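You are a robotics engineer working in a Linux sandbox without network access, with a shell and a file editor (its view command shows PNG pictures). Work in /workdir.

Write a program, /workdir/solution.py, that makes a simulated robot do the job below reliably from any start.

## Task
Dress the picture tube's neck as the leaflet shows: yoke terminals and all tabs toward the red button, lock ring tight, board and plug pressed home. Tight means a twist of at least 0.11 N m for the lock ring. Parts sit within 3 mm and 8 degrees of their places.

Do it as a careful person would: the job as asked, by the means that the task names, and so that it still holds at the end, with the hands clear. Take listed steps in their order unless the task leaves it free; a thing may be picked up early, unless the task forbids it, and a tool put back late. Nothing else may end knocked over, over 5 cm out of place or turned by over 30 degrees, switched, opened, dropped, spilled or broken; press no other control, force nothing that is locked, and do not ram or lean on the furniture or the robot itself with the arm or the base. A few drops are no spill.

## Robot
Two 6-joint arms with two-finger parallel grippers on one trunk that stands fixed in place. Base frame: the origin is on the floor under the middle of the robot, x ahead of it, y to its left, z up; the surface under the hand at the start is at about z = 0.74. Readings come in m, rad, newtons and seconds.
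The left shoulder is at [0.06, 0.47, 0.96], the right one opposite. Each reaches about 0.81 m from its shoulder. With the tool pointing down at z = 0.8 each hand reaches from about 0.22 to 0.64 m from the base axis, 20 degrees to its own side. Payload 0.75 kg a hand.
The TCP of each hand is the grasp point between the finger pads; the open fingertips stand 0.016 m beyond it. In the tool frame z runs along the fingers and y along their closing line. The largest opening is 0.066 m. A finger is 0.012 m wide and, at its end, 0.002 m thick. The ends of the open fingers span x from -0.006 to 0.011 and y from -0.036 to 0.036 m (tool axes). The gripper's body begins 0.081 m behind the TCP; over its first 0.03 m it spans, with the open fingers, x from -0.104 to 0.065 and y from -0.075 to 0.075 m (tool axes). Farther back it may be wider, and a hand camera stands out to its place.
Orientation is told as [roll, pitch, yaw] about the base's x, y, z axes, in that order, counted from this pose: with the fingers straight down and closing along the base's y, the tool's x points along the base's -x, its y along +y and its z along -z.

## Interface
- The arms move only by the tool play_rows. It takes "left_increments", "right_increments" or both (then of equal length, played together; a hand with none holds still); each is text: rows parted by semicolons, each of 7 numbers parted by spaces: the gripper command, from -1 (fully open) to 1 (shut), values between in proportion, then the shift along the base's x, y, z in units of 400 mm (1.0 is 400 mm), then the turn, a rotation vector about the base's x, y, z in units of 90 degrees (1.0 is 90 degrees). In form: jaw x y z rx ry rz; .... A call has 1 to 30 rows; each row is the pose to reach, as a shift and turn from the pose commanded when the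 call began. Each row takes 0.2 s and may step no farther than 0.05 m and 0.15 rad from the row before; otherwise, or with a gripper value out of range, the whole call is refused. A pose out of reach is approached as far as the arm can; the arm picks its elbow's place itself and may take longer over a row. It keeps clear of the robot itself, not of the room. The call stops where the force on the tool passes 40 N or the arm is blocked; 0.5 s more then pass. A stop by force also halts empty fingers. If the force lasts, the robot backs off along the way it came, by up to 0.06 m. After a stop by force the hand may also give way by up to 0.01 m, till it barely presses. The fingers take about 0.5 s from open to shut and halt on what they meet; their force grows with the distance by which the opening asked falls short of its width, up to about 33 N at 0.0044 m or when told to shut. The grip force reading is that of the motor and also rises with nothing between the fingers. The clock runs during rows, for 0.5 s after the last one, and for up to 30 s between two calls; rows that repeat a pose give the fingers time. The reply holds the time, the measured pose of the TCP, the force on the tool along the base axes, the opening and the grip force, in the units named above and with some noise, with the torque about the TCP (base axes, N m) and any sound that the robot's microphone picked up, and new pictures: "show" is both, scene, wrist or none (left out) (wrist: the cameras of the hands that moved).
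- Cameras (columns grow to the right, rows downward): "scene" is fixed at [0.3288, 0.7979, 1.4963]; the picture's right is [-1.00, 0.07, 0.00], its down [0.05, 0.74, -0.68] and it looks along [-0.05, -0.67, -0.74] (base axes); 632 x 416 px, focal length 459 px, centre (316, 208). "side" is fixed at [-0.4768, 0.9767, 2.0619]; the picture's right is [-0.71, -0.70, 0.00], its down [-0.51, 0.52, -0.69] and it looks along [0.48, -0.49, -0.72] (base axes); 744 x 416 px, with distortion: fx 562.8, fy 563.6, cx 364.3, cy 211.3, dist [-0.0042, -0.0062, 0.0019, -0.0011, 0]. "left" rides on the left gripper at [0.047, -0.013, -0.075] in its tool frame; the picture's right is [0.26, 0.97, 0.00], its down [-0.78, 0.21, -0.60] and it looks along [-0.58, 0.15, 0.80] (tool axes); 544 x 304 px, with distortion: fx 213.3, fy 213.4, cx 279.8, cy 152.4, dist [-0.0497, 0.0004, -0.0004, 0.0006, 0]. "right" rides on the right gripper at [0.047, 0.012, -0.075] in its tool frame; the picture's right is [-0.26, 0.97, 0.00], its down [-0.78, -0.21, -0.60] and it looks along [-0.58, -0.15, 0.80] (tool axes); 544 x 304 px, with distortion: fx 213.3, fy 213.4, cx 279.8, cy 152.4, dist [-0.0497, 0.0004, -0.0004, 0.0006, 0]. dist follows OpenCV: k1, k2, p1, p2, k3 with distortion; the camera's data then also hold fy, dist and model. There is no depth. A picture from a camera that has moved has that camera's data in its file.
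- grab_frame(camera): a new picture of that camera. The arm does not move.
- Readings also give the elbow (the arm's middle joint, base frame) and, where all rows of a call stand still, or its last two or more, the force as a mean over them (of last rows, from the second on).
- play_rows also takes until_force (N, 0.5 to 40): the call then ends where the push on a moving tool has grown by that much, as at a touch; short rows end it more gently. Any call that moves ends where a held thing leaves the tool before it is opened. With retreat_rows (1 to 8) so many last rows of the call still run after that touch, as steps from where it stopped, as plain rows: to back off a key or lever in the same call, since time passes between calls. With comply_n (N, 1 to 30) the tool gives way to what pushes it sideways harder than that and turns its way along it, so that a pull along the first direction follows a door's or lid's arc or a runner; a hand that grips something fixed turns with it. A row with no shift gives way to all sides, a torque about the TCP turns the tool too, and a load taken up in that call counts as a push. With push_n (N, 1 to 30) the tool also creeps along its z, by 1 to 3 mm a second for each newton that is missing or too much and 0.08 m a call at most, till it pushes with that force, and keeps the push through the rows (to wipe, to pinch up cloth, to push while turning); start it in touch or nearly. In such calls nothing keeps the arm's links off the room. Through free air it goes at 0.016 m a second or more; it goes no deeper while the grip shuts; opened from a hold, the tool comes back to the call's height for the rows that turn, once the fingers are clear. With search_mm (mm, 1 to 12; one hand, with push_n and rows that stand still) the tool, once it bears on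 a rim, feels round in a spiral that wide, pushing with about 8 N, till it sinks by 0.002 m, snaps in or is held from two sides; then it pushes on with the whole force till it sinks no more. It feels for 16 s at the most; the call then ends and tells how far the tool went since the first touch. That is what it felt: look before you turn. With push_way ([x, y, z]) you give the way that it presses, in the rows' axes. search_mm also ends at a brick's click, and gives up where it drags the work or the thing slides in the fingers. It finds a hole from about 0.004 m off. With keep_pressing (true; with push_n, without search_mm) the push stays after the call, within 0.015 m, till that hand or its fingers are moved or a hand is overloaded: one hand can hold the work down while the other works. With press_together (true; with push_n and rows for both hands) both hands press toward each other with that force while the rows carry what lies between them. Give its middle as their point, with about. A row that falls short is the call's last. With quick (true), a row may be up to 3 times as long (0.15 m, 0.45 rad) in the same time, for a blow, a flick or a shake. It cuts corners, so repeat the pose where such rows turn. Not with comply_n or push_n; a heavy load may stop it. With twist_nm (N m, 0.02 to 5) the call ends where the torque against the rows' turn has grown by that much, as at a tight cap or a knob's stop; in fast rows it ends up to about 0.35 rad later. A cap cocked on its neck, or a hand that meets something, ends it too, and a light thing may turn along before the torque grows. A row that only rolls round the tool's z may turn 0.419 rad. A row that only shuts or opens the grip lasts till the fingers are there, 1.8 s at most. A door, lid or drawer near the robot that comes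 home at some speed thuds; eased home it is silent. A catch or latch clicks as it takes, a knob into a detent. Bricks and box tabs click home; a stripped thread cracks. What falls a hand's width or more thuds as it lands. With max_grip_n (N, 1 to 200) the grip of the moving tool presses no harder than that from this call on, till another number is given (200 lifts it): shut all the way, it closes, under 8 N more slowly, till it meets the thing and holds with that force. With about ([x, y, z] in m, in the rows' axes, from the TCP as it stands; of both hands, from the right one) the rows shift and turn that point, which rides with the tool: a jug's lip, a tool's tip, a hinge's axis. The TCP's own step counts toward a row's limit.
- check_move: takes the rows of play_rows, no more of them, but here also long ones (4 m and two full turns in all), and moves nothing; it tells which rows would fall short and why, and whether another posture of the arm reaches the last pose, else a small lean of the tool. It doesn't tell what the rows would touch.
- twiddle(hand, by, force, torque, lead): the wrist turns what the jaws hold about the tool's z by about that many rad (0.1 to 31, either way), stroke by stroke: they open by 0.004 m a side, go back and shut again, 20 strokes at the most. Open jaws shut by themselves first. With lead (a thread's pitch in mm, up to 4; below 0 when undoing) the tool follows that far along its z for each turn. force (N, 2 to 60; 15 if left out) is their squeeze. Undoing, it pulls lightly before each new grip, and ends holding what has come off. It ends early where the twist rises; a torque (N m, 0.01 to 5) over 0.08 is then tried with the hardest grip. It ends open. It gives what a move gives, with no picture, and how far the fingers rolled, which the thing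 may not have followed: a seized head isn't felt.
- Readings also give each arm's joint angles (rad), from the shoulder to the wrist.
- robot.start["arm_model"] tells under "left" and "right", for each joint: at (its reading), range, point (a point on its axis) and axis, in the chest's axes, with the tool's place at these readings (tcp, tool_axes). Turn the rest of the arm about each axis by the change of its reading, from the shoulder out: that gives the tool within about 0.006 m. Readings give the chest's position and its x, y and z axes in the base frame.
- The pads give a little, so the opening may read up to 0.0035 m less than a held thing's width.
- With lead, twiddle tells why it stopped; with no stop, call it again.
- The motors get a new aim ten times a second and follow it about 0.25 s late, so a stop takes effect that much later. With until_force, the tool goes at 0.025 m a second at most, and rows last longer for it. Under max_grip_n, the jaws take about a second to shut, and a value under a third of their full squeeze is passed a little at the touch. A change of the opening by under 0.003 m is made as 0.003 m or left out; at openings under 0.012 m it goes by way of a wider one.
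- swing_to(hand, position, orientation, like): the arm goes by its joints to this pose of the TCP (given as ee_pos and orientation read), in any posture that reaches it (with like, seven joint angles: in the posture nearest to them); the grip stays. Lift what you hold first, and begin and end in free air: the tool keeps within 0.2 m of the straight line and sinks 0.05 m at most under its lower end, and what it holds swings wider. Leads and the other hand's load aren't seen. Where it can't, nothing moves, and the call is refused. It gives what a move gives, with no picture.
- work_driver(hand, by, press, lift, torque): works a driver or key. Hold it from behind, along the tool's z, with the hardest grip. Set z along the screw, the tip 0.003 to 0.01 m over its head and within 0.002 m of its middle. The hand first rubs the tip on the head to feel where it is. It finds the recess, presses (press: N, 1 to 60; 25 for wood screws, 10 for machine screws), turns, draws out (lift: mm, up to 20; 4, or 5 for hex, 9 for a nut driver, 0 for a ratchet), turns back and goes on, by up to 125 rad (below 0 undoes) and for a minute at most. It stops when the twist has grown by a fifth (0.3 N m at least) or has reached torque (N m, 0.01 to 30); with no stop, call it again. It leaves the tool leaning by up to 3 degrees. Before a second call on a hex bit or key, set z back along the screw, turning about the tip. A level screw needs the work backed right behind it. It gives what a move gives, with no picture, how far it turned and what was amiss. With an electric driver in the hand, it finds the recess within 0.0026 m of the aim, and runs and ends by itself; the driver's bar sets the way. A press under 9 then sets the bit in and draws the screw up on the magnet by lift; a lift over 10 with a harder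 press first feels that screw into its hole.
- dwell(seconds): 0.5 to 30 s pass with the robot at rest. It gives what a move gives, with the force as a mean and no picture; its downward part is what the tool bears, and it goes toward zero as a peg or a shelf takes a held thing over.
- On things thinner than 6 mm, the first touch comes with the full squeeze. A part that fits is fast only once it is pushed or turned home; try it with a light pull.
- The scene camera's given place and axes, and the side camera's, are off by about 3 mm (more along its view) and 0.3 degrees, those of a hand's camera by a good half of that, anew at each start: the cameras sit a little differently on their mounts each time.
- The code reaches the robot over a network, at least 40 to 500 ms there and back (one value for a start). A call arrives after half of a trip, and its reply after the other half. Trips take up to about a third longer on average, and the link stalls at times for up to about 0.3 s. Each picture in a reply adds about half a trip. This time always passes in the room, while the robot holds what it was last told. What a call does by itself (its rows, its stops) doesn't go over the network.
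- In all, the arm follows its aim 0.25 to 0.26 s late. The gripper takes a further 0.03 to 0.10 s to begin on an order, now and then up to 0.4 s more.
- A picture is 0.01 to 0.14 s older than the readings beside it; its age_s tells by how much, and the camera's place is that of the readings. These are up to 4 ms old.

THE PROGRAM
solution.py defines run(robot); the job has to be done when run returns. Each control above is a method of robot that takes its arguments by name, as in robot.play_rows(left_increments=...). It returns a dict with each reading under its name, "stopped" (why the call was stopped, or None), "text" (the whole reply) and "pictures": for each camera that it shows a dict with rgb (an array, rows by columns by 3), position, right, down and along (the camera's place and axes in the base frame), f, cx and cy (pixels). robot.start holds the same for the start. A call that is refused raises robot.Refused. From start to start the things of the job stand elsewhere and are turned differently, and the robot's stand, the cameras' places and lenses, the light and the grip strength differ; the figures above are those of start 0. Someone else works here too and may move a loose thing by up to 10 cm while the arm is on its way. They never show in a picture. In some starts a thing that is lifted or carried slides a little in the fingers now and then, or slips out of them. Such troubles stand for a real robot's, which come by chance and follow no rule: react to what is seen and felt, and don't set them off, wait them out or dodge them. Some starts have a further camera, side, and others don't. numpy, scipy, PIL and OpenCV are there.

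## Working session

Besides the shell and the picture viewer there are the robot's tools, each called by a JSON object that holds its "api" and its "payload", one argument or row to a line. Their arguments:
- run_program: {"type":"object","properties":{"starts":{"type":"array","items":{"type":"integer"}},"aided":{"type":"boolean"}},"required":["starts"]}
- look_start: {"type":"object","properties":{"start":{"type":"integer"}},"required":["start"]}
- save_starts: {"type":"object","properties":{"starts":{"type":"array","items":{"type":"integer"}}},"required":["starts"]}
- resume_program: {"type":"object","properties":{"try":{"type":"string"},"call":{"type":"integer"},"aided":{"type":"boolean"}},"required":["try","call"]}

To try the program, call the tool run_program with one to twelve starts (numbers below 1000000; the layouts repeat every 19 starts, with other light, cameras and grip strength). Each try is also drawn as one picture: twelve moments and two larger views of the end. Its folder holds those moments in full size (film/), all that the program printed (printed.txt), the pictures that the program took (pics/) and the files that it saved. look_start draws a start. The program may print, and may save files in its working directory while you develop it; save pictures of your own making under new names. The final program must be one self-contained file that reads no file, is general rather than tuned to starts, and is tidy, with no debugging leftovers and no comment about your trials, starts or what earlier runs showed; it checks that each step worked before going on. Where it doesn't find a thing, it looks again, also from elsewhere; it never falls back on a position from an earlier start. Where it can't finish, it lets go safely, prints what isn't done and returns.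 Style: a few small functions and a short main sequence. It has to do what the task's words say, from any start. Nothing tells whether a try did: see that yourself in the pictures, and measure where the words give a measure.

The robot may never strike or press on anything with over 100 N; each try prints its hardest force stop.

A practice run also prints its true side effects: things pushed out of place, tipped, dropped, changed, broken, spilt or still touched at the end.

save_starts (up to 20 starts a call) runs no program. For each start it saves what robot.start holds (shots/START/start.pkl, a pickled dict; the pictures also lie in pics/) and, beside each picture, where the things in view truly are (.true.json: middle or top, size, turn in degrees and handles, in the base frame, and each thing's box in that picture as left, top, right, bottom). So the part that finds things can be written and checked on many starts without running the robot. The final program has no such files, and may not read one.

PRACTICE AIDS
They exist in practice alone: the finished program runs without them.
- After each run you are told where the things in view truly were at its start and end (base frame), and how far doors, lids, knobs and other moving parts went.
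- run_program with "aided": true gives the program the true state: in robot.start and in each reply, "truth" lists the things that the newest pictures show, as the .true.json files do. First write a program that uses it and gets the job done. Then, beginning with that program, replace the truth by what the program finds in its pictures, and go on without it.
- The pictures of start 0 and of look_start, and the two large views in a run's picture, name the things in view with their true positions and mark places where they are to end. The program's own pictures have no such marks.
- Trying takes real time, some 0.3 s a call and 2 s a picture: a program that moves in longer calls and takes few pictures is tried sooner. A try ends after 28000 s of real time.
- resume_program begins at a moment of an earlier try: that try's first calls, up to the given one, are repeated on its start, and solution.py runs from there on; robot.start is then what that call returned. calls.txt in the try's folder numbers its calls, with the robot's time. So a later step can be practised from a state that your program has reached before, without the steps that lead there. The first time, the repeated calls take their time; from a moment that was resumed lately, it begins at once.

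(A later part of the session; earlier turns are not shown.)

```bash
cd /workdir; ls; wc -l src/*.py
```

```text
__pycache__
dev
old
pics
runs
shots
solution.py
src
start0
tools
v
   124 src/10_geom.py
   181 src/15_shapes.py
   250 src/20_arm.py
   240 src/30_vision.py
   106 src/40_map.py
   230 src/50_bench.py
   225 src/55_ways.py
   379 src/60_hold.py
   194 src/65_seat.py
   222 src/70_finish.py
  2151 total
```

```bash
cd /workdir; cat src/10_geom.py src/20_arm.py
```

```text
import contextlib
import functools
import itertools
from dataclasses import dataclass, field

import cv2
import numpy as np
from scipy import ndimage
from scipy.spatial import ConvexHull
from scipy.spatial.transform import Rotation

MM = 0.001
DEG = np.pi / 180
X, Y, Z = np.eye(3)
SKEW = np.array([np.cross(np.eye(3), axis).ravel() for axis in (X, Y, Z)])
inverse = np.linalg.inv


class Trouble(Exception):
    """A step did not work out."""


class Lost(Exception):
    """A thing is not to be found, so the job cannot go on."""


class BadGrip(Trouble):
    """The held part has to be laid down and taken anew."""


# ---------------------------------------------------------------- geometry
# Poses are 4 x 4 matrices. Most helpers also take whole stacks of their arguments.

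def length(vector):
    return np.sqrt(np.square(vector).sum(-1))


def unit(vector):
    return vector / (length(vector)[..., None] + 1e-12)


def wrap(angle, period=2 * np.pi):
    return (angle + period / 2) % period - period / 2


def ramp(value, zero, one):
    return np.clip((value - zero) / (one - zero), 0, 1)


def rot(vector):
    """Rotation matrix of a rotation vector."""
    vector = np.asarray(vector, float)
    angle = length(vector)[..., None, None] + 1e-12
    skew = (vector @ SKEW).reshape(*vector.shape, 3) / angle
    return np.eye(3) + np.sin(angle) * skew + (1 - np.cos(angle)) * skew @ skew


def turn(axis, angle):
    return rot(np.multiply.outer(angle, axis))


def frame(origin=(0, 0, 0), axes=np.eye(3)):
    pose = np.zeros(np.broadcast_shapes(np.shape(origin)[:-1], np.shape(axes)[:-2]) + (4, 4))
    pose[..., :3, :3], pose[..., :3, 3], pose[..., 3, 3] = axes, origin, 1
    return pose


def spot(pose):
    return pose[..., :3, 3]


def upright(origin, yaw=0.0):
    return frame(origin, turn(Z, yaw))


def apply(pose, points):
    return points @ np.swapaxes(pose[..., :3, :3], -1, -2) + spot(pose)[..., None, :]


def shifted(pose, shift):
    return frame(spot(pose) + shift, pose[..., :3, :3])


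def nudge(change):
    """The pose given by six numbers: a shift and a rotation vector."""
    return frame(change[..., :3], rot(change[..., 3:6]))


def offset(a, b):
    """The six numbers that lead from pose a to pose b, in a's axes."""
    step = inverse(a) @ b
    turned = Rotation.from_matrix(step[..., :3, :3].reshape(-1, 3, 3)).as_rotvec()
    return np.concatenate([spot(step), turned.reshape(spot(step).shape)], -1)


def gap(a, b):
    """Distance and angle between two poses."""
    step = offset(a, b)
    return length(step[..., :3]), length(step[..., 3:])


def heading(pose):
    return np.arctan2(pose[..., 1, 0], pose[..., 0, 0])


def angle_between(a, b):
    return np.arccos(np.clip((a * b).sum(-1), -1, 1))


def slant(pose):
    """Angle between a pose's z axis and the vertical."""
    return angle_between(pose[..., :3, 2], Z)


def hand_axes(yaw, lean=0.0):
    """Tool axes with the fingers down, then leant so that they point along the yaw."""
    return turn(Z, yaw) @ turn(Y, np.pi - lean)


def linearise(function, count):
    """Value and derivatives at zero of a function of count numbers."""
    values = function(np.eye(count + 1, count, -1) * 1e-5)
    return values[0], np.moveaxis(values[1:] - values[0], 0, -1) / 1e-5


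# ---------------------------------------------------------------- the arms

JOINTS = [0, 1, 3, 4, 5, 6]
OPEN = 0.066
FINGERTIP = np.array([3, 0, 16]) * MM
# Spread of the reading errors: joint zeros, sag of three joints, base shift, camera mount.
ERROR_SPREAD = np.array([12, 15, 15, 40, 50, 40, 8, 6, 3, 12, 12, 12, 1.5, 1.5, 1.5, 3, 3, 3]) * MM
# Torque (N m) on each joint from the upper arm, the forearm and the hand when they stick out level.
GRAVITY = np.array([[0, 6.9, 0, 0, 0, 0], [0, 4.1, 4.1, 0, 0, 0], [0, 0.8, 0.8, 0, 0.8, 0]])
COMPLIANCE = 0.0027  # rad for each N m
FRICTION = np.array([4, 2, 2, 2.3, 2.5, 6.5]) * MM
NEGLIGIBLE = np.array([0.8, 0.8, 1, 1.5, 1.5, 4]) * MM


def camera_pose(picture):
    axes = np.column_stack([picture["right"], picture["down"], picture["along"]])
    return frame(picture["position"], Rotation.from_matrix(axes).as_matrix())


class Kinematics:
    """Where one arm is at given joint readings, allowing for the errors of those readings."""

    def __init__(self, start, name):
        model = start["arm_model"][name]
        points = np.array(model["point"])[JOINTS]
        upper = points[2] - points[1]
        self.name, self.side = name, np.sign(model["axis"][0][2])
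        self.shoulder = points[1] + start["chest position"]
        self.upper, self.fore, self.hand = length(np.array([upper, points[4] - points[2], model["tcp"] - points[4]]))
        self.crank = np.arctan2(upper @ turn(Z, self.side * model["at"][0])[:, 0], upper[2]) - model["at"][1]
        self.limits = np.array(model["range"])[JOINTS].T
        self.errors = np.zeros(len(ERROR_SPREAD))
        tool = self.forward(np.array(start[name + "_joint angles"])[JOINTS])
        self.mount = inverse(tool) @ camera_pose(start["pictures"][name])

    def links(self, q):
        """Elbow, wrist and tool axes at joint angles q."""
        q = np.moveaxis(q, -1, 0)
        swivel = turn(Z, self.side * q[0])
        elbow = self.shoulder + self.upper * (swivel @ turn(Y, q[1] + self.crank))[..., 2]
        forearm = swivel @ turn(Y, q[1] + q[2])
        axes = forearm @ turn(Z, self.side * q[3]) @ turn(Y, q[4]) @ turn(Z, self.side * q[5])
        return elbow, elbow + self.fore * forearm[..., 2], axes

    def forward(self, q):
        _, wrist, axes = self.links(q)
        return frame(wrist + self.hand * axes[..., 2], axes)

    def backward(self, pose, roll):
        """Joint angles for a tool pose, with the elbow up and the forearm's roll nearest to the given one."""
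        w = np.moveaxis(spot(pose) - self.hand * pose[..., :3, 2] - self.shoulder, -1, 0)
        cosine = (np.square(w).sum(0) - self.upper ** 2 - self.fore ** 2) / (2 * self.upper * self.fore)
        bend, bearing = np.arccos(np.clip(cosine, -1, 1)), np.arctan2(w[1], w[0])
        rise = np.arctan2(np.hypot(w[0], w[1]), w[2]) - np.arctan2(self.fore * np.sin(bend), self.upper + self.fore * cosine)
        m = turn(Y, -rise - bend) @ turn(Z, -bearing) @ pose[..., :3, :3]
        flip = np.where(np.cos(self.side * np.arctan2(m[..., 1, 2], m[..., 0, 2]) - roll) < 0, -1, 1)
        return np.stack([self.side * bearing, rise - self.crank, bend + self.crank,
                         self.side * np.arctan2(flip * m[..., 1, 2], flip * m[..., 0, 2]),
                         flip * np.arccos(np.clip(m[..., 2, 2], -1, 1)),
                         self.side * np.arctan2(flip * m[..., 2, 1], -flip * m[..., 2, 0])], -1)

    def levers(self, q):
        """How far the upper arm, the forearm and the hand stick out, as shares of their lengths."""
        return np.sin(q @ np.array([[0, 0, 0], [1, 1, 1], [0, 1, 1], [0, 0, 0], [0, 0, 1], [0, 0, 0]]) + self.crank * X)

    def offsets(self, q, errors):
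        return errors[..., :6] + (errors[..., 6:9] * self.levers(q)) @ np.eye(6)[[1, 2, 4]]

    def tool_at(self, q, errors=None):
        """Where the tool truly is when the joints read q."""
        errors = self.errors if errors is None else errors
        return shifted(self.forward(q + self.offsets(q, errors)), errors[..., 9:12])

    def camera_at(self, q, errors=None):
        errors = self.errors if errors is None else errors
        return self.tool_at(q, errors) @ self.mount @ nudge(errors[..., 12:])

    def joints_for(self, pose, roll=0.0):
        """The readings at which the tool is truly at the pose."""
        q = self.backward(shifted(pose, -self.errors[9:12]), roll)
        return q - self.offsets(q - self.errors[:6], self.errors)

    def room(self, q):
        """How far (rad) joint angles are from their limits and from a stretched or folded elbow."""
        limits = np.minimum(q - self.limits[0], self.limits[1] - q).min(-1)
        return np.minimum(limits, np.minimum((q[..., 2] - self.crank - 0.16) / 2, 2.85 - q[..., 2]))


class Arm(Kinematics):
    """One arm in motion. It aims past its goal by the sag and the friction of its joints, and learns both."""

    def __init__(self, robot, name):
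        super().__init__(robot.start, name)
        self.robot, self.jaw, self.snapped = robot, -1.0, False
        self.read(robot.start)
        self.aim, self.looks, self.tints = self.q, [], []
        self.lag, self.friction = np.zeros(6), FRICTION.copy()
        self.held, self.grip = None, frame()

    @property
    def pose(self):
        return self.tool_at(self.q)

    @property
    def eye(self):
        """The camera's pose in the tool frame."""
        return self.mount @ nudge(self.errors[12:])

    def read(self, reply):
        self.reply = reply
        self.q = np.array(reply[self.name + "_joint angles"])[JOINTS]
        self.width = reply[self.name + "_gripper_width"]
        self.snapped |= any(word in (reply.get("heard") or "") for word in ("snap", "click"))
        return not reply["stopped"]

    def aims(self, q, way):
        """What to command so that joints which move this way (1, -1, or 0 at rest) come to q."""
        load = self.levers(q) @ GRAVITY
        return q + self.lag - COMPLIANCE * load + way * (self.friction + COMPLIANCE / 2 * abs(load))

    def pressing(self, q, newtons):
        """What to command so that the fingertips at q press straight down on what is under them."""
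        levers = -linearise(lambda step: spot(self.forward(q + step) @ frame(FINGERTIP * Z))[:, 2], 6)[1]
        return self.aims(q, np.clip(levers / 0.05, -1, 1)) + COMPLIANCE * newtons * levers

    def play(self, aims, **options):
        distance, angle = gap(*self.forward(np.array([self.aim, aims[0]])))
        lead_in = np.linspace(self.aim, aims[0], 2 + int(max(distance / 0.045, angle / 0.145)))
        start, poses = self.forward(self.aim), self.forward(np.array([*lead_in[1:-1], *aims]))
        turns = Rotation.from_matrix(poses[:, :3, :3] @ start[:3, :3].T).as_rotvec()
        rows = np.column_stack([np.full(len(poses), self.jaw), (spot(poses) - spot(start)) / 0.4, turns / (np.pi / 2)])
        text = ";".join(" ".join(f"{value:.6f}" for value in row) for row in rows)
        try:
            done = self.read(self.robot.play_rows(**{self.name + "_increments": text}, **options))
        except self.robot.Refused as refusal:
            raise Trouble(f"a move of the {self.name} arm was refused: {refusal}") from None
        self.aim = aims[-1] if done else self.aims(self.q, 0)
        return done

    def swing(self, q):
        """Go by the joints, through free air. Where that is refused, as with a load and much roll, go row by row."""
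        aim = self.aims(q, np.sign(q - self.q) * (abs(q - self.q) > 0.02))
        pose = self.forward(aim)
        angles = Rotation.from_matrix(pose[:3, :3] @ hand_axes(0).T).as_euler("xyz")
        try:
            reply = self.robot.swing_to(hand=self.name, position=spot(pose).tolist(), orientation=angles.tolist(),
                                        like=np.insert(aim, 2, 0).tolist())
        except self.robot.Refused:
            path = np.linspace(self.q, q, 3 + int(abs(q - self.q).sum() / 0.07))[1:]
            return all(self.follow(part) for part in np.array_split(path, 1 + len(path) // 26))
        self.aim = aim
        return self.read(reply)

    def near(self, goal):
        """The joint readings for a pose close by."""
        return self.q + wrap(self.joints_for(goal, self.q[3]) - self.q)

    def line(self, goal, step):
        """Joint readings along the straight way to a pose."""
        change = offset(self.pose, goal)
        count = min(int(max(length(change[:3]) / step, length(change[3:]) / 0.05)) + 1, 26)
        path = self.joints_for(self.pose @ nudge(np.linspace(change / count, change, count)), self.q[3])
        path += np.round((self.q - path[0]) / (2 * np.pi)) * 2 * np.pi
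        if self.room(path).min() < -0.04 or abs(np.diff(path, axis=0, prepend=[self.q])).max() > 0.5:
            raise Trouble(f"the {self.name} arm cannot go straight on from here")
        return path

    def go(self, goal, step=10 * MM, **options):
        """Go straight to a pose."""
        return self.follow(self.line(goal, step), **options)

    def follow(self, path, free=True, **options):
        """Go by way of these joint readings. In free air the joints are then eased, so that they do not creep on."""
        last, way, aims = self.q, np.zeros(6), []
        for q in path:
            moved = abs(q - last) > NEGLIGIBLE
            way, last = np.where(moved, np.sign(q - last), way), np.where(moved, q, last)
            aims.append(self.aims(last, way))
        if not self.play(aims + aims[-1:] * 2 + [self.aims(last, 0)] * free, **options):
            return False
        if free:
            short = np.clip(last - self.q, -12 * MM, 12 * MM) * abs(way)
            self.lag += 0.5 * short
            self.friction = np.clip(self.friction + 0.15 * short * way, FRICTION - 2 * MM, FRICTION + 5 * MM)
        return True

    def settle(self, goal, within=0.7 * MM):
        """Go to a pose and correct till the readings agree with it, but do not push against what is in the way."""
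        learnt, stalls = (self.lag.copy(), self.friction), 0
        for attempt in range(8):
            before, (distance, angle) = self.pose, gap(self.pose, goal)
            if max(distance, angle * 0.06) < within * (1 + attempt / 8):
                return
            stalls += 2 * (not self.go(goal)) + (distance > 2.5 * MM and gap(before, self.pose)[0] < 0.25 * distance)
            if stalls > 1:
                self.lag, self.friction = learnt
                self.ease()
                break
        if gap(self.pose, goal)[0] > within + 3.5 * MM:
            raise Trouble(f"the {self.name} arm does not get to its place")

    def ease(self):
        """Stop pushing on whatever the hand touches."""
        self.play([self.aims(self.q, 0)] * 2)

    def circling(self, count, radius):
        """Changes of the wrist joints that take the fingers round in small circles, row by row."""
        rows, changes = np.arange(count), np.zeros((count, 6))
        size = radius / self.hand * np.minimum(np.minimum(rows + 1, count - 1 - rows) / 2, 1)
        changes[:, 3] = size * np.sin(rows * np.pi / 3) / np.sin(self.q[4])
        changes[:, 4] = size * np.cos(rows * np.pi / 3)
        return changes

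    def wiggle(self, goal, radius):
        """Creep straight to a pose while the wrist goes round in small circles, so that a tight fit finds its way in."""
        for path in np.split(np.linspace(self.q, self.near(goal), 48), 2):
            self.follow(path + self.circling(len(path), radius))

    def roll(self, angle):
        """Turn the last joint to this angle."""
        path = np.linspace(self.q, np.append(self.q[:5], angle), 2 + int(abs(angle - self.q[5]) / 0.13))[1:]
        for part in np.array_split(path, 1 + len(path) // 23):
            self.follow(part)

    def open_to(self, opening, newtons=200):
        self.jaw = float(np.clip(1 - 2 * opening / OPEN, -1, 1))
        self.play([self.aim] * 3, max_grip_n=newtons)

    def refine(self, given):
        """Sharpen the joint readings with a camera pose, which is free of their steps but has a bias of its own."""
        def tools(bias):
            true = frame(spot(cameras) + bias[:, None, :3], rot(bias[:, None, 3:6]) @ cameras[:, :3, :3])
            return true @ inverse(self.mount @ nudge(bias[:, None, 6:]))

        self.looks.append((self.forward(self.q), given))
        read, cameras = np.array(self.looks).swapaxes(0, 1)
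        errors, slopes = linearise(lambda bias: offset(read, tools(bias)) * [5, 5, 5, 1, 1, 1], 12)
        bias = -np.linalg.lstsq(np.vstack([slopes.reshape(-1, 12), 0.7 * np.eye(6, 12)]),
                                np.append(errors, np.zeros(6)), rcond=None)[0]
        self.q = self.q + wrap(self.backward(tools(bias[None])[0, -1], self.q[3]) - self.q)
        self.mount = self.mount @ nudge(bias[6:])

    def look(self):
        """A new picture from the hand's camera, with the fingers marked as hiding what is behind them."""
        picture = self.robot.grab_frame(camera=self.name)["pictures"][self.name]
        self.refine(camera_pose(picture))
        view = View(picture, self)
        view.hide(fingers(self.width, 2), inverse(self.eye))
        return view
```

```bash
cd /workdir; cat src/15_shapes.py src/30_vision.py
```

```text
# ---------------------------------------------------------------- shapes (sizes in millimetres)

class Pipe:
    """An upright cylinder, hollow if it has a bore. Edges are measured only where their rounding is given."""

    def __init__(self, colour, radius, bore, heights, rounding=None):
        self.colour, self.rounding = colour, rounding
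        self.radius, self.bore = radius * MM, bore * MM
        self.low, self.high = np.array(heights) * MM
        self.points = np.concatenate([self.circle(self.radius, z, 6 * MM)
                                      for z in np.linspace(self.low, self.high, 2 + int((self.high - self.low) / 0.015))])

    @staticmethod
    def circle(radius, z, spacing):
        angles = np.linspace(0, 2 * np.pi, int(2 * np.pi * radius / spacing) + 4, endpoint=False)
        return np.column_stack([radius * np.cos(angles), radius * np.sin(angles), np.full(len(angles), z)])

    @staticmethod
    def within(radius, origin, rays):
        a, b = np.square(rays[:, :2]).sum(1) + 1e-12, rays[:, :2] @ origin[:2]
        square = b * b - a * (origin[:2] @ origin[:2] - radius ** 2)
        root = np.where(square > 0, np.sqrt(abs(square)), -np.inf)
        return (-b - root) / a, (-b + root) / a

    def hit(self, origin, rays):
        """How far along each ray the solid begins."""
        ends = np.array([[self.low - origin[2]], [self.high - origin[2]]]) / (rays[:, 2] + 1e-12)
        enter, leave = self.within(self.radius, origin, rays)
        near, far = np.maximum(ends.min(0), enter), np.minimum(ends.max(0), leave)
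        if self.bore:
            enter, leave = self.within(self.bore, origin, rays)
            near = np.where((enter < near) & (near < leave), leave, near)
        return np.where((0 < near) & (near < far), near, np.inf)

    def distance(self, points):
        r = length(points[:, :2])
        across = np.maximum(r - self.radius, self.bore - r if self.bore else -1)
        along = np.maximum(self.low - points[:, 2], points[:, 2] - self.high)
        return np.where((across > 0) & (along > 0), np.hypot(across, along), np.maximum(across, along))

    def edges(self, eye, spacing):
        """Points on the rims and on the outline as seen from eye, each with the edge's direction."""
        for radius, z in itertools.product({self.radius, self.bore} - {0}, (self.low, self.high)):
            points = self.circle(radius, z, spacing)
            yield points, unit(np.cross(Z, points))
        if length(eye[:2]) > self.radius:
            heights = np.arange(self.low + spacing, self.high - spacing, spacing)
            for side in (-1, 1):
                angle = np.arctan2(eye[1], eye[0]) + side * np.arccos(self.radius / length(eye[:2]))
                yield turn(Z, angle)[:, 0] * self.radius + np.outer(heights, Z), np.tile(Z, (len(heights), 1))


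class Block:
    """A box, or a tapered one if its far end has other sides."""

    def __init__(self, colour, xs, ys, heights, rounding=None, far=None, spacing=12):
        self.colour, self.rounding = colour, rounding
        self.low, self.high = np.array(sorted(heights)) * MM
        ends = zip(((xs, ys), far or (xs, ys)), heights)
        self.corners = np.array([[[(x, y, z) for y in end[1]] for x in end[0]] for end, z in ends]) * MM
        self.planes = np.unique(ConvexHull(self.corners.reshape(-1, 3)).equations.round(9), axis=0)
        points = self.corners
        for axis in range(3):
            count = min(2 + int(length(np.diff(self.corners, axis=axis)).max() / MM / spacing), 12)
            points = np.linspace(points.take(0, axis), points.take(1, axis), count, axis=axis)
        points = points.reshape(-1, 3)
        self.points = points[self.distance(points) > -0.1 * MM]

    def hit(self, origin, rays):
        """How far along each ray the solid begins."""
        rate = self.planes[:, :3] @ rays.T + 1e-12
        crossing = -(self.planes @ np.append(origin, 1))[:, None] / rate
        near, far = np.where(rate < 0, crossing, 0).max(0), np.where(rate > 0, crossing, np.inf).min(0)
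        return np.where((0 < near) & (near < far), near, np.inf)

    def distance(self, points):
        return (self.planes[:, :3] @ points.T + self.planes[:, 3:]).max(0)

    def edges(self, eye, spacing):
        """Points on the edges, each with the edge's direction."""
        for axis in range(3):
            for a, b in zip(*(self.corners.take(end, axis).reshape(4, 3) for end in (0, 1))):
                points = np.linspace(a, b, 2 + int(length(b - a) / spacing))[1:-1]
                yield points, np.tile(unit(b - a), (len(points), 1))


class Shape:
    """Solids that belong together. The origin is under the middle; tabs and terminals point along x."""

    def __init__(self, *solids, period=2 * np.pi, level=None):
        self.solids, self.period = solids, period
        self.points = np.concatenate([solid.points for solid in solids])
        self.height = self.points[:, 2].max()
        self.level = self.height if level is None else level * MM
        self.size = length(self.points).max()
        self.radius = length(self.points[:, :2]).max()
        self.colours = sorted({solid.colour for solid in solids} - {"any", "shade"})

    def distance(self, pose, points):
        local = apply(inverse(pose), points)
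        return np.min([solid.distance(local) for solid in self.solids], axis=0)


def cast(rays, placed):
    """Depth and colour of what rays from the origin meet first among (shape, pose) pairs."""
    depth, colour = np.full(len(rays), np.inf), np.full(len(rays), "any", "U8")
    for shape, pose in placed:
        origin, local = spot(inverse(pose)), rays @ pose[:3, :3]
        for solid in shape.solids:
            hit = solid.hit(origin, local)
            nearer = hit < depth
            depth[nearer], colour[nearer] = hit[nearer], solid.colour
    return depth, colour


def bottom(shape, pose):
    """The height of a shape's lowest point."""
    return (pose[..., 2, :3] @ shape.points.T).min(-1) + pose[..., 2, 3]


def plus_minus(*halves):
    return [(-half, half) for half in halves]


def magnet(colour):
    return Shape(Pipe(colour, 23, 15.3, (0, 4), 1.6), Block(colour, (21, 33), (-5, 5), (0.5, 3.1), 1.2))


@functools.cache
def finger_pair(opening, margin):
    inner = opening / 2 - margin
    return Shape(*(Block("any", (-2 - margin, 8 + margin), (side * inner, side * (inner + 2 + 2 * margin)),
                         (16 + margin, -56), far=((-33 - margin, 34 + margin), (side * (inner + 5), side * (inner + 29))),
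                         spacing=7) for side in (-1, 1)))


def fingers(opening, margin=0):
    """The fingers in the tool frame."""
    return finger_pair(round(opening / MM), margin)


ROUND = 0.0
SHAPES = {
    "cushion": Shape(Pipe("black", 28, 19.3, (0, 6), 3), period=ROUND),
    "yoke": Shape(Pipe("cream", 15.1, 13, (38, 86), 4), Pipe("cream", 13.5, 11.6, (38, 86), 0),
                  Pipe("shade", 12, 0, (38, 72)), Pipe("cream", 23.1, 0, (33.5, 37.8), 1),
                  Block("cream", (22.2, 32.9), (-10.7, 10.7), (11.3, 29.8), 0.5), Pipe("copper", 29.1, 0, (0, 10), 1),
                  Pipe("copper", 25.5, 0, (0, 21)), Pipe("any", 21.5, 0, (21, 34)), level=45),
    "red ring": magnet("red"), "blue ring": magnet("blue"), "yellow ring": magnet("yellow"),
    "spacer": Shape(Pipe("grey", 21.2, 15.5, (0, 3), 1.4), period=ROUND),
    "lock ring": Shape(Pipe("white", 21, 15.2, (10.5, 12), 1.4), Pipe("any", 21, 15.2, (0, 10.5)), period=ROUND),
    "board": Shape(Block("green", *plus_minus(23, 23), (13, 14.8), 0.5),
                   Block("dark", *plus_minus(6, 10), (14.8, 24.7), 1.5),
                   Block("pale", *plus_minus(8, 10), (0.1, 13)), Block("any", *plus_minus(5, 7), (0, 1)), period=np.pi, level=15),
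    "plug": Shape(Block("orange", *plus_minus(6, 10), (0, 16), 1.2),
                  *(Block("brass", (-1.2, 1.2), (y - 1.2, y + 1.2), (-7.5, 0), 1.2) for y in (-5, 5)),
                  period=np.pi, level=8),
    "holder": Shape(Block("wood", *plus_minus(11, 15), (0, 10), 1), period=np.pi),
    "tube": Shape(Block("wood", *plus_minus(76, 92), (2, 8), 4), Block("felt", *plus_minus(71, 87), (0, 9)),
                  Block("slate", *plus_minus(52, 68), (8, 28), far=plus_minus(65, 82)),
                  Block("slate", *plus_minus(65, 82), (28, 68), far=plus_minus(28, 28)),
                  Block("red", (40, 53), (-7, 7), (50, 59)),
                  Pipe("glass", 30, 0, (68.5, 69.7), 0), Pipe("glass", 15, 0, (69.7, 80)),
                  Pipe("glass", 11.5, 0, (69.7, 174), 5), Block("dark", *plus_minus(4.9, 7.1), (174, 185), 2), level=10),
}
# In the shadow of the hand the lock ring's top is no lighter than its sides.
HELD_SHAPES = {**SHAPES, "lock ring": Shape(Pipe("pale", 21.3, 15.3, (0, 12), 1.4), period=ROUND)}
SOLDER_PADS = np.array([(x, y, 14.8) for x, y in
                        ((-18, 14.5), (20, 8), (-13, 9.5), (-17, -8.5), (-14.5, 17.5), (21, -10.5))]) * MM
REST = Shape(Block("any", *plus_minus(29, 6.5), (-8, 0)))
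PLATFORM = Shape(Block("any", (-300, 195), (-800, 800), (700, 835), spacing=999))
# Placed like the tube: the leaflet, the shelves on the left, and the neighbour's things on the right.
SURROUNDINGS = Shape(Block("any", (128, 335), (-215, 215), (0, 270), far=((320, 335), (-215, 215)), spacing=999),
                     Block("any", (60, 600), (600, 1000), (0, 900), spacing=999),
                     Block("any", (-200, 400), (-1000, -590), (0, 110), spacing=999),
                     Block("any", (190, 400), (-900, -420), (0, 270), spacing=999))
JOB_BOARD = Shape(Block("any", (-200, 330), (-360, 360), (-20, 0), spacing=999))
HAND = Shape(Block("any", (-26, 26), (-79, 79), (-96, -74)), Block("any", (37, 58), (-22, 22), (-88, -66)),
             Block("any", (-42, 24), (-36, 36), (-135, -82)), Block("any", (-116, -42), (-36, 36), (-138, -94)),
             Pipe("any", 44, 0, (-230, -135)))

# ---------------------------------------------------------------- seeing

# Colours are told by the logarithms of red / green, of green / blue and of the brightness.
# Hues: angle, its spread, least strength. Greys: least and most brightness, least red / green, most strength.
HUES = {"red": (8, 20, 0.6), "orange": (54, 14, 0.8), "yellow": (84, 13, 0.8), "green": (135, 20, 0.3),
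        "blue": (-132, 25, 0.42), "wood": (66, 20, 0.4), "brass": (70, 20, 0.33), "copper": (38, 20, 0.3),
        "felt": (115, 30, 0.25)}
GREYS = {"black": (0, 4.25, -0.1, 0.15), "dark": (0, 4.0, -1, 0.3), "slate": (3.4, 4.45, -0.09, 0.15),
         "grey": (3.9, 5.15, -0.09, 0.15), "glass": (4.35, 6, -0.13, 0.17), "cream": (4.4, 6, -0.07, 0.26),
         "white": (4.4, 6, -0.1, 0.2), "pale": (4, 6, -0.09, 0.17), "shade": (0, 4.15, -1, 0.45)}
ALIKE = ["grey", "glass", "cream", "white", "pale"]  # an edge between two of these need not show
MAT_COLOUR = np.array([96, 102, 98])
EDGE_NOISE = 0.6


def tones(rgb):
    red, green, blue = np.moveaxis(np.log(rgb + 6), -1, 0)
    return red - green - 0.12, green - blue - 0.12, (red + green + blue) / 3


def likeness(rgb, colour):
    """How well colours match a named one, from 0 to 1."""
    a, b, light = tones(rgb)
    if colour in HUES:
        hue, spread, least = HUES[colour]
        off = abs(wrap(np.arctan2(b, a) - hue * DEG)) / DEG
        return ramp(off, spread * 1.4, spread * 0.7) * ramp(np.hypot(a, b), least * 0.75, least * 1.15)
    if colour in GREYS:
        low, high, warm, most = GREYS[colour]
        bright = ramp(light, 4.3, 5.25) if colour == "white" else ramp(np.minimum(light - low, high - light), -0.15, 0.15)
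        return bright * ramp(a, warm - 0.035, warm + 0.035) * ramp(np.hypot(a, b), most + 0.05, most - 0.05)
    return 0 * light


def balanced(rgb, samples):
    """A picture scaled so that the job board has its usual colour. samples: the board's pixels in this camera so far."""
    pixels = rgb[::9, ::9].reshape(-1, 3)
    a, b, light = tones(pixels)
    samples.append(pixels[(abs(a + 0.21) < 0.11) & (abs(b + 0.11) < 0.12) & (abs(light - 4.65) < 0.45)])
    pixels = np.concatenate(samples[:12])
    return rgb * (MAT_COLOUR / np.median(pixels, 0)).astype(np.float32) if len(pixels) > 50 else rgb


class View:
    """A picture with its lens. Points and poses given to it are in the camera's frame."""

    def __init__(self, picture, arm=None):
        self.arm, self.q = arm, arm and arm.q
        self.pose = arm.camera_at(self.q) if arm else camera_pose(picture)
        self.focal = np.array([picture["f"], picture.get("fy", picture["f"])])
        self.centre = np.array([picture["cx"], picture["cy"]])
        self.lens = picture.get("dist", np.zeros(5))
        rgb = balanced(cv2.GaussianBlur(picture["rgb"].astype(np.float32), (0, 0), 0.7), arm.tints if arm else [])
        self.image = np.dstack([rgb, np.ones(rgb.shape[:2], np.float32)])

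    def hide(self, shape, pose):
        """Mark the part of the picture that a shape covers as unseen."""
        rows, columns = self.image.shape[:2]
        flat = (np.stack(np.meshgrid(np.arange(1, columns, 3), np.arange(1, rows, 3)), -1) - self.centre) / self.focal
        straight = flat
        for _ in range(3):
            straight = flat / (1 + self.lens[0] * np.square(straight).sum(-1, keepdims=True))
        rays = np.dstack([straight, np.ones(flat.shape[:2])])
        free = np.isinf(cast(rays.reshape(-1, 3), [(shape, pose)])[0]).reshape(flat.shape[:2])
        self.image[..., 3] *= cv2.resize(free.astype(np.float32), (columns, rows))

    def project(self, points):
        flat = points[..., :2] / np.maximum(points[..., 2:], MM)
        k1, k2, p1, p2, k3 = self.lens
        r = np.minimum(np.square(flat).sum(-1, keepdims=True), 4)
        scale = 1 + r * (k1 + r * (k2 + r * k3)) + 2 * (flat @ [p2, p1])[..., None]
        return (flat * scale + r * [p2, p1]) * self.focal + self.centre

    def sample(self, pixels):
        """Colours at a grid of pixels, and whether they are seen."""
        values = cv2.remap(self.image, np.clip(pixels, -9, 9999).astype(np.float32), None, cv2.INTER_LINEAR)
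        return values[..., :3], values[..., 3] > 0.9


def match(view, shape, guesses, plane, reach):
    """Slide each guess over a plane, up to reach either way: its best score by colours, and its pose there."""
    points = apply(guesses[::3], shape.points).reshape(-1, 3)
    shadow = points * (spot(plane) @ plane[:3, 2] / (points @ plane[:3, 2]))[:, None]
    half = min(abs(apply(inverse(plane), shadow)).max(), 1.6 * shape.size) + 6 * MM
    cells = 18 if reach > half / 2 else 30
    step, rim, side = half / cells, int(reach / half * cells) + 1, 2 * cells + 1
    ticks = np.arange(-cells - rim, cells + rim + 1) * step
    grid = np.stack(np.meshgrid(ticks, ticks, indexing="ij"), -1) @ plane[:3, :2].T + spot(plane)
    rgb, seen = view.sample(view.project(grid))
    likes = {colour: likeness(rgb, colour) * seen for colour in shape.colours}
    if max(like.sum() for like in likes.values()) < 0.03 * side ** 2:
        return np.zeros(len(guesses)), guesses
    rays = grid[rim:-rim, rim:-rim].reshape(-1, 3)
    colours = np.array([cast(rays, [(shape, guess)])[1] for guess in guesses]).reshape(-1, side, side)
    scores, weights = 0.0, 1e-6
    for colour, like in likes.items():
        inside = colours == colour
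        around = ndimage.maximum_filter(inside, (1, *[1 + 2 * (cells // 9)] * 2)) & ~inside
        within, beside = np.split(mean_under(like, seen, np.concatenate([inside, around])), 2, axis=1)
        weight = np.sqrt(inside.sum((1, 2)))
        scores, weights = scores + weight * (within - beside), weights + weight.mean()
    places = np.column_stack(np.divmod(scores.argmax(0), 2 * rim + 1))
    return scores.max(0) / weights, shifted(guesses, (places - rim) * step @ plane[:3, :2].T)


def mean_under(values, seen, masks):
    """Mean of the seen values under each mask, for every place of the mask."""
    masks = masks.astype(np.float32)
    total, count = (np.array([cv2.matchTemplate(image.astype(np.float32), mask, cv2.TM_CCORR).ravel() for mask in masks]).T
                    for image in (values, seen))
    return total / np.maximum(count, 0.7 * masks.sum((1, 2)) + 1e-6)


def expected_edges(view, shape, pose, others):
    """Points of a shape where the colour should change. With each: whether it is on a lower rim, whether on a
    round solid, its pixel, the edge's normal there, and the colours before and after."""
    eye = spot(inverse(pose))
    rows = []
    for solid in (solid for solid in shape.solids if solid.rounding is not None):
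        for points, along in solid.edges(eye, max(2.5 * length(eye - shape.level * Z) / view.focal[0], MM)):
            across = unit(np.cross(points - eye, along))
            square = np.where(along[:, 2] > 0.5, abs(across).sum(1) if isinstance(solid, Block) else 1,
                              abs(across[:, 2]) + length(across[:, :2]))
            rows.append(np.column_stack([points, along, across, solid.rounding * MM * (square - 1),
                                         points[:, 2] < solid.low + 1e-6, np.full(len(points), isinstance(solid, Pipe))]))
    points, along, across, cut, lower, circular = np.hsplit(np.concatenate(rows), [3, 6, 9, 10, 11])
    reach = length(points - eye)
    (deep_a, a), (deep_b, b) = (cast(apply(pose, points + sign * across * reach[:, None] / view.focal[0]),
                                     [(shape, pose), *others]) for sign in (-0.4, 0.4))
    points = points + across * cut * np.clip(30 * (np.minimum(deep_a, 2) - np.minimum(deep_b, 2)), -1, 1)[:, None]
    pixels, ahead, aside = (view.project(apply(pose, points + 0.1 * MM * way)) for way in (0, along, across))
    normals = unit(ahead - pixels)[:, ::-1] * [-1, 1]
    normals *= np.sign(((aside - pixels) * normals).sum(1))[:, None]
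    keep = (a != b) & (np.maximum(deep_a, deep_b) > 1 - MM / reach)
    keep &= view.sample(pixels[:, None] + normals[:, None] * np.array([[-3], [3]]))[1].all(1)
    return [values[keep] for values in (points, lower, circular, pixels, normals, a, b)]


def find_edges(view, pixels, normals, before, after, width):
    """How far along each normal the one colour turns into the other, and whether it does."""
    ticks = np.arange(-width - 3, width + 3.1, 0.5)
    rgb, seen = view.sample(pixels[:, None] + normals[:, None] * ticks[:, None])
    profile = np.zeros(seen.shape)
    for colour in {*before, *after}:
        profile += likeness(rgb, colour) * (1.0 * (before == colour) - (after == colour))[:, None]
    total, middle = np.cumsum(profile, 1), np.arange(6, len(ticks) - 6)
    first, second = (total[:, middle - 1] - total[:, middle - 6]) / 5, (total[:, middle + 5] - total[:, middle]) / 5
    contrast = length(np.log(rgb[:, middle - 3] + 6) - np.log(rgb[:, middle + 3] + 6))
    grey = np.isin([before, after], ["grey", "pale"]).any(0)[:, None] * np.maximum(first, -second)
    steps = first - second + 0.3 * (1 + grey) * ramp(contrast, 0.1, 0.7) - 0.15 * abs(ticks[middle]) / width
    steps *= seen[:, middle - 4] & seen[:, middle + 4]
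    rough = ticks[middle[steps.argmax(1)]]
    fine = rough
    for _ in range(2):
        rgb = view.sample(pixels[:, None] + normals[:, None] * (fine[:, None] + np.arange(-2.5, 2.6, 0.5))[..., None])[0]
        change = rgb[:, :1] - rgb[:, -1:]
        share = np.clip(((rgb - rgb[:, -1:]) * change).sum(2) / (np.square(change).sum(2) + 1e-6), 0, 1)
        fine = fine - 2.5 + (share[:, 1:] + share[:, :-1]).sum(1) / 4
    return fine, (steps.max(1) > 0.35) & (abs(fine - rough) < 1.8) & (length(change[:, 0]) > 9)


@dataclass
class Sighting:
    """A pose in a camera's frame. For a nudge of it, base + slope @ nudge is the misfit to the picture."""
    arm: "Arm"
    q: np.ndarray
    pose: np.ndarray
    base: np.ndarray
    slope: np.ndarray
    count: int  # edge points that the picture bears out
    share: float  # the same as a share of those that should show

    def misfit(self, view, pose):
        """The misfit for a pose in the base frame."""
        return self.base + offset(view.pose @ self.pose, pose) @ self.slope.T


def fit(view, shape, guess, spread, pivot, others=(), widths=(5, 3, 2)):
    """Fit a shape's edges to the picture. spread: how far off the guess may be, in the pivot's frame on the shape."""
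    state, spread = np.zeros(8), np.append(spread, [0.3, 0.6])

    def placed(change):
        return guess @ pivot @ nudge(change) @ inverse(pivot)

    def misfit(poses, extras):
        """Edges look a little swollen, and dark lower rims a little high: two extra unknowns."""
        local = np.where(circular, points @ turn(Z, heading(inverse(pose) @ poses)), points)
        model = view.project(apply(poses, local + lower * MM * Z * (0.5 + extras[:, 1, None, None])))
        return ((model - pixels) * normals).sum(-1) + extras[:, :1] * outward

    for width in widths:
        pose = placed(state)
        points, lower, circular, pixels, normals, before, after = expected_edges(view, shape, pose, others)
        if len(points) < 12:
            return None
        shift, found = find_edges(view, pixels, normals, before, after, width)
        if found.sum() < 10:
            return None
        due = (found | ~(np.isin(before, ALIKE) & np.isin(after, ALIKE))).sum()
        outward = (1.0 * np.isin(before, shape.colours) - np.isin(after, shape.colours))[found]
        pixels = pixels + normals * shift[:, None]
        points, lower, circular, pixels, normals = (v[found] for v in (points, lower, circular, pixels, normals))
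        for scale in (width / 2, width / 3, width / 5):
            errors, slopes = linearise(lambda step: misfit(placed(state + step), (state + step)[:, 6:]), 8)
            weights = 1 / np.hypot(1, errors / scale) / EDGE_NOISE
            state -= np.linalg.lstsq(np.vstack([slopes * weights[:, None], np.diag(1 / spread)]),
                                     np.append(errors * weights, state / spread), rcond=None)[0]
    best = placed(state)
    errors, slopes = linearise(lambda step: misfit(best @ nudge(step[:, 2:]), state[6:] + step[:, :2]), 8)
    prior = np.column_stack([np.eye(2, 8), state[6:]]) / spread[6:, None]
    root = np.linalg.qr(np.vstack([np.column_stack([slopes, errors]) * weights[:, None], prior]), "r")[2:8, 2:]
    count = (abs(errors) < 0.9).sum()
    return Sighting(view.arm, view.q, best, *blurred(root, best, points.mean(0), 0.008 if circular.any() else 0.025),
                    count, count / due)


def blurred(root, pose, middle, scale):
    """Base and slope of a fit, weakened by what the camera's pose and the shape's scale round its middle may be off."""
    ray = middle - spot(inverse(pose))
    doubt = np.diag([(0.15 * MM + 0.001 * length(ray)) ** 2] * 3 + [(0.8 * DEG) ** 2] * 3)
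    doubt[:3, :3] += np.outer(ray, ray) * scale ** 2
    slope = np.hstack([root[:, :3], root[:, 3:6] + root[:, :3] @ (middle @ SKEW).reshape(3, 3)])
    root = np.linalg.solve(np.linalg.cholesky(np.eye(6) + slope @ doubt @ slope.T), root)
    return root[:, 6], root[:, :6]


def pads_seen(view, pose):
    """How much lighter than its surroundings the board is where its solder pads would be. They tell its ends apart."""
    points = SOLDER_PADS[:, None] + 3 * MM * np.array([0 * X, X, Y, -X, -Y])
    rgb, seen = view.sample(view.project(apply(inverse(view.pose) @ pose, points)))
    return np.mean(tones(rgb)[2] @ [1, -0.25, -0.25, -0.25, -0.25] * seen.all(1))


def share_seen(view, shape, pose, others):
    """How much of a shape, posed in the base frame, is near enough, in the picture and not behind other things."""
    points = apply(inverse(view.pose) @ pose, shape.points[::1 + len(shape.points) // 60])
    if view.arm and length(points).min() > 0.38:
        return 0.0
    return np.mean(view.sample(view.project(points)[None])[1][0] & (cast(points, others)[0] > 0.97))
```

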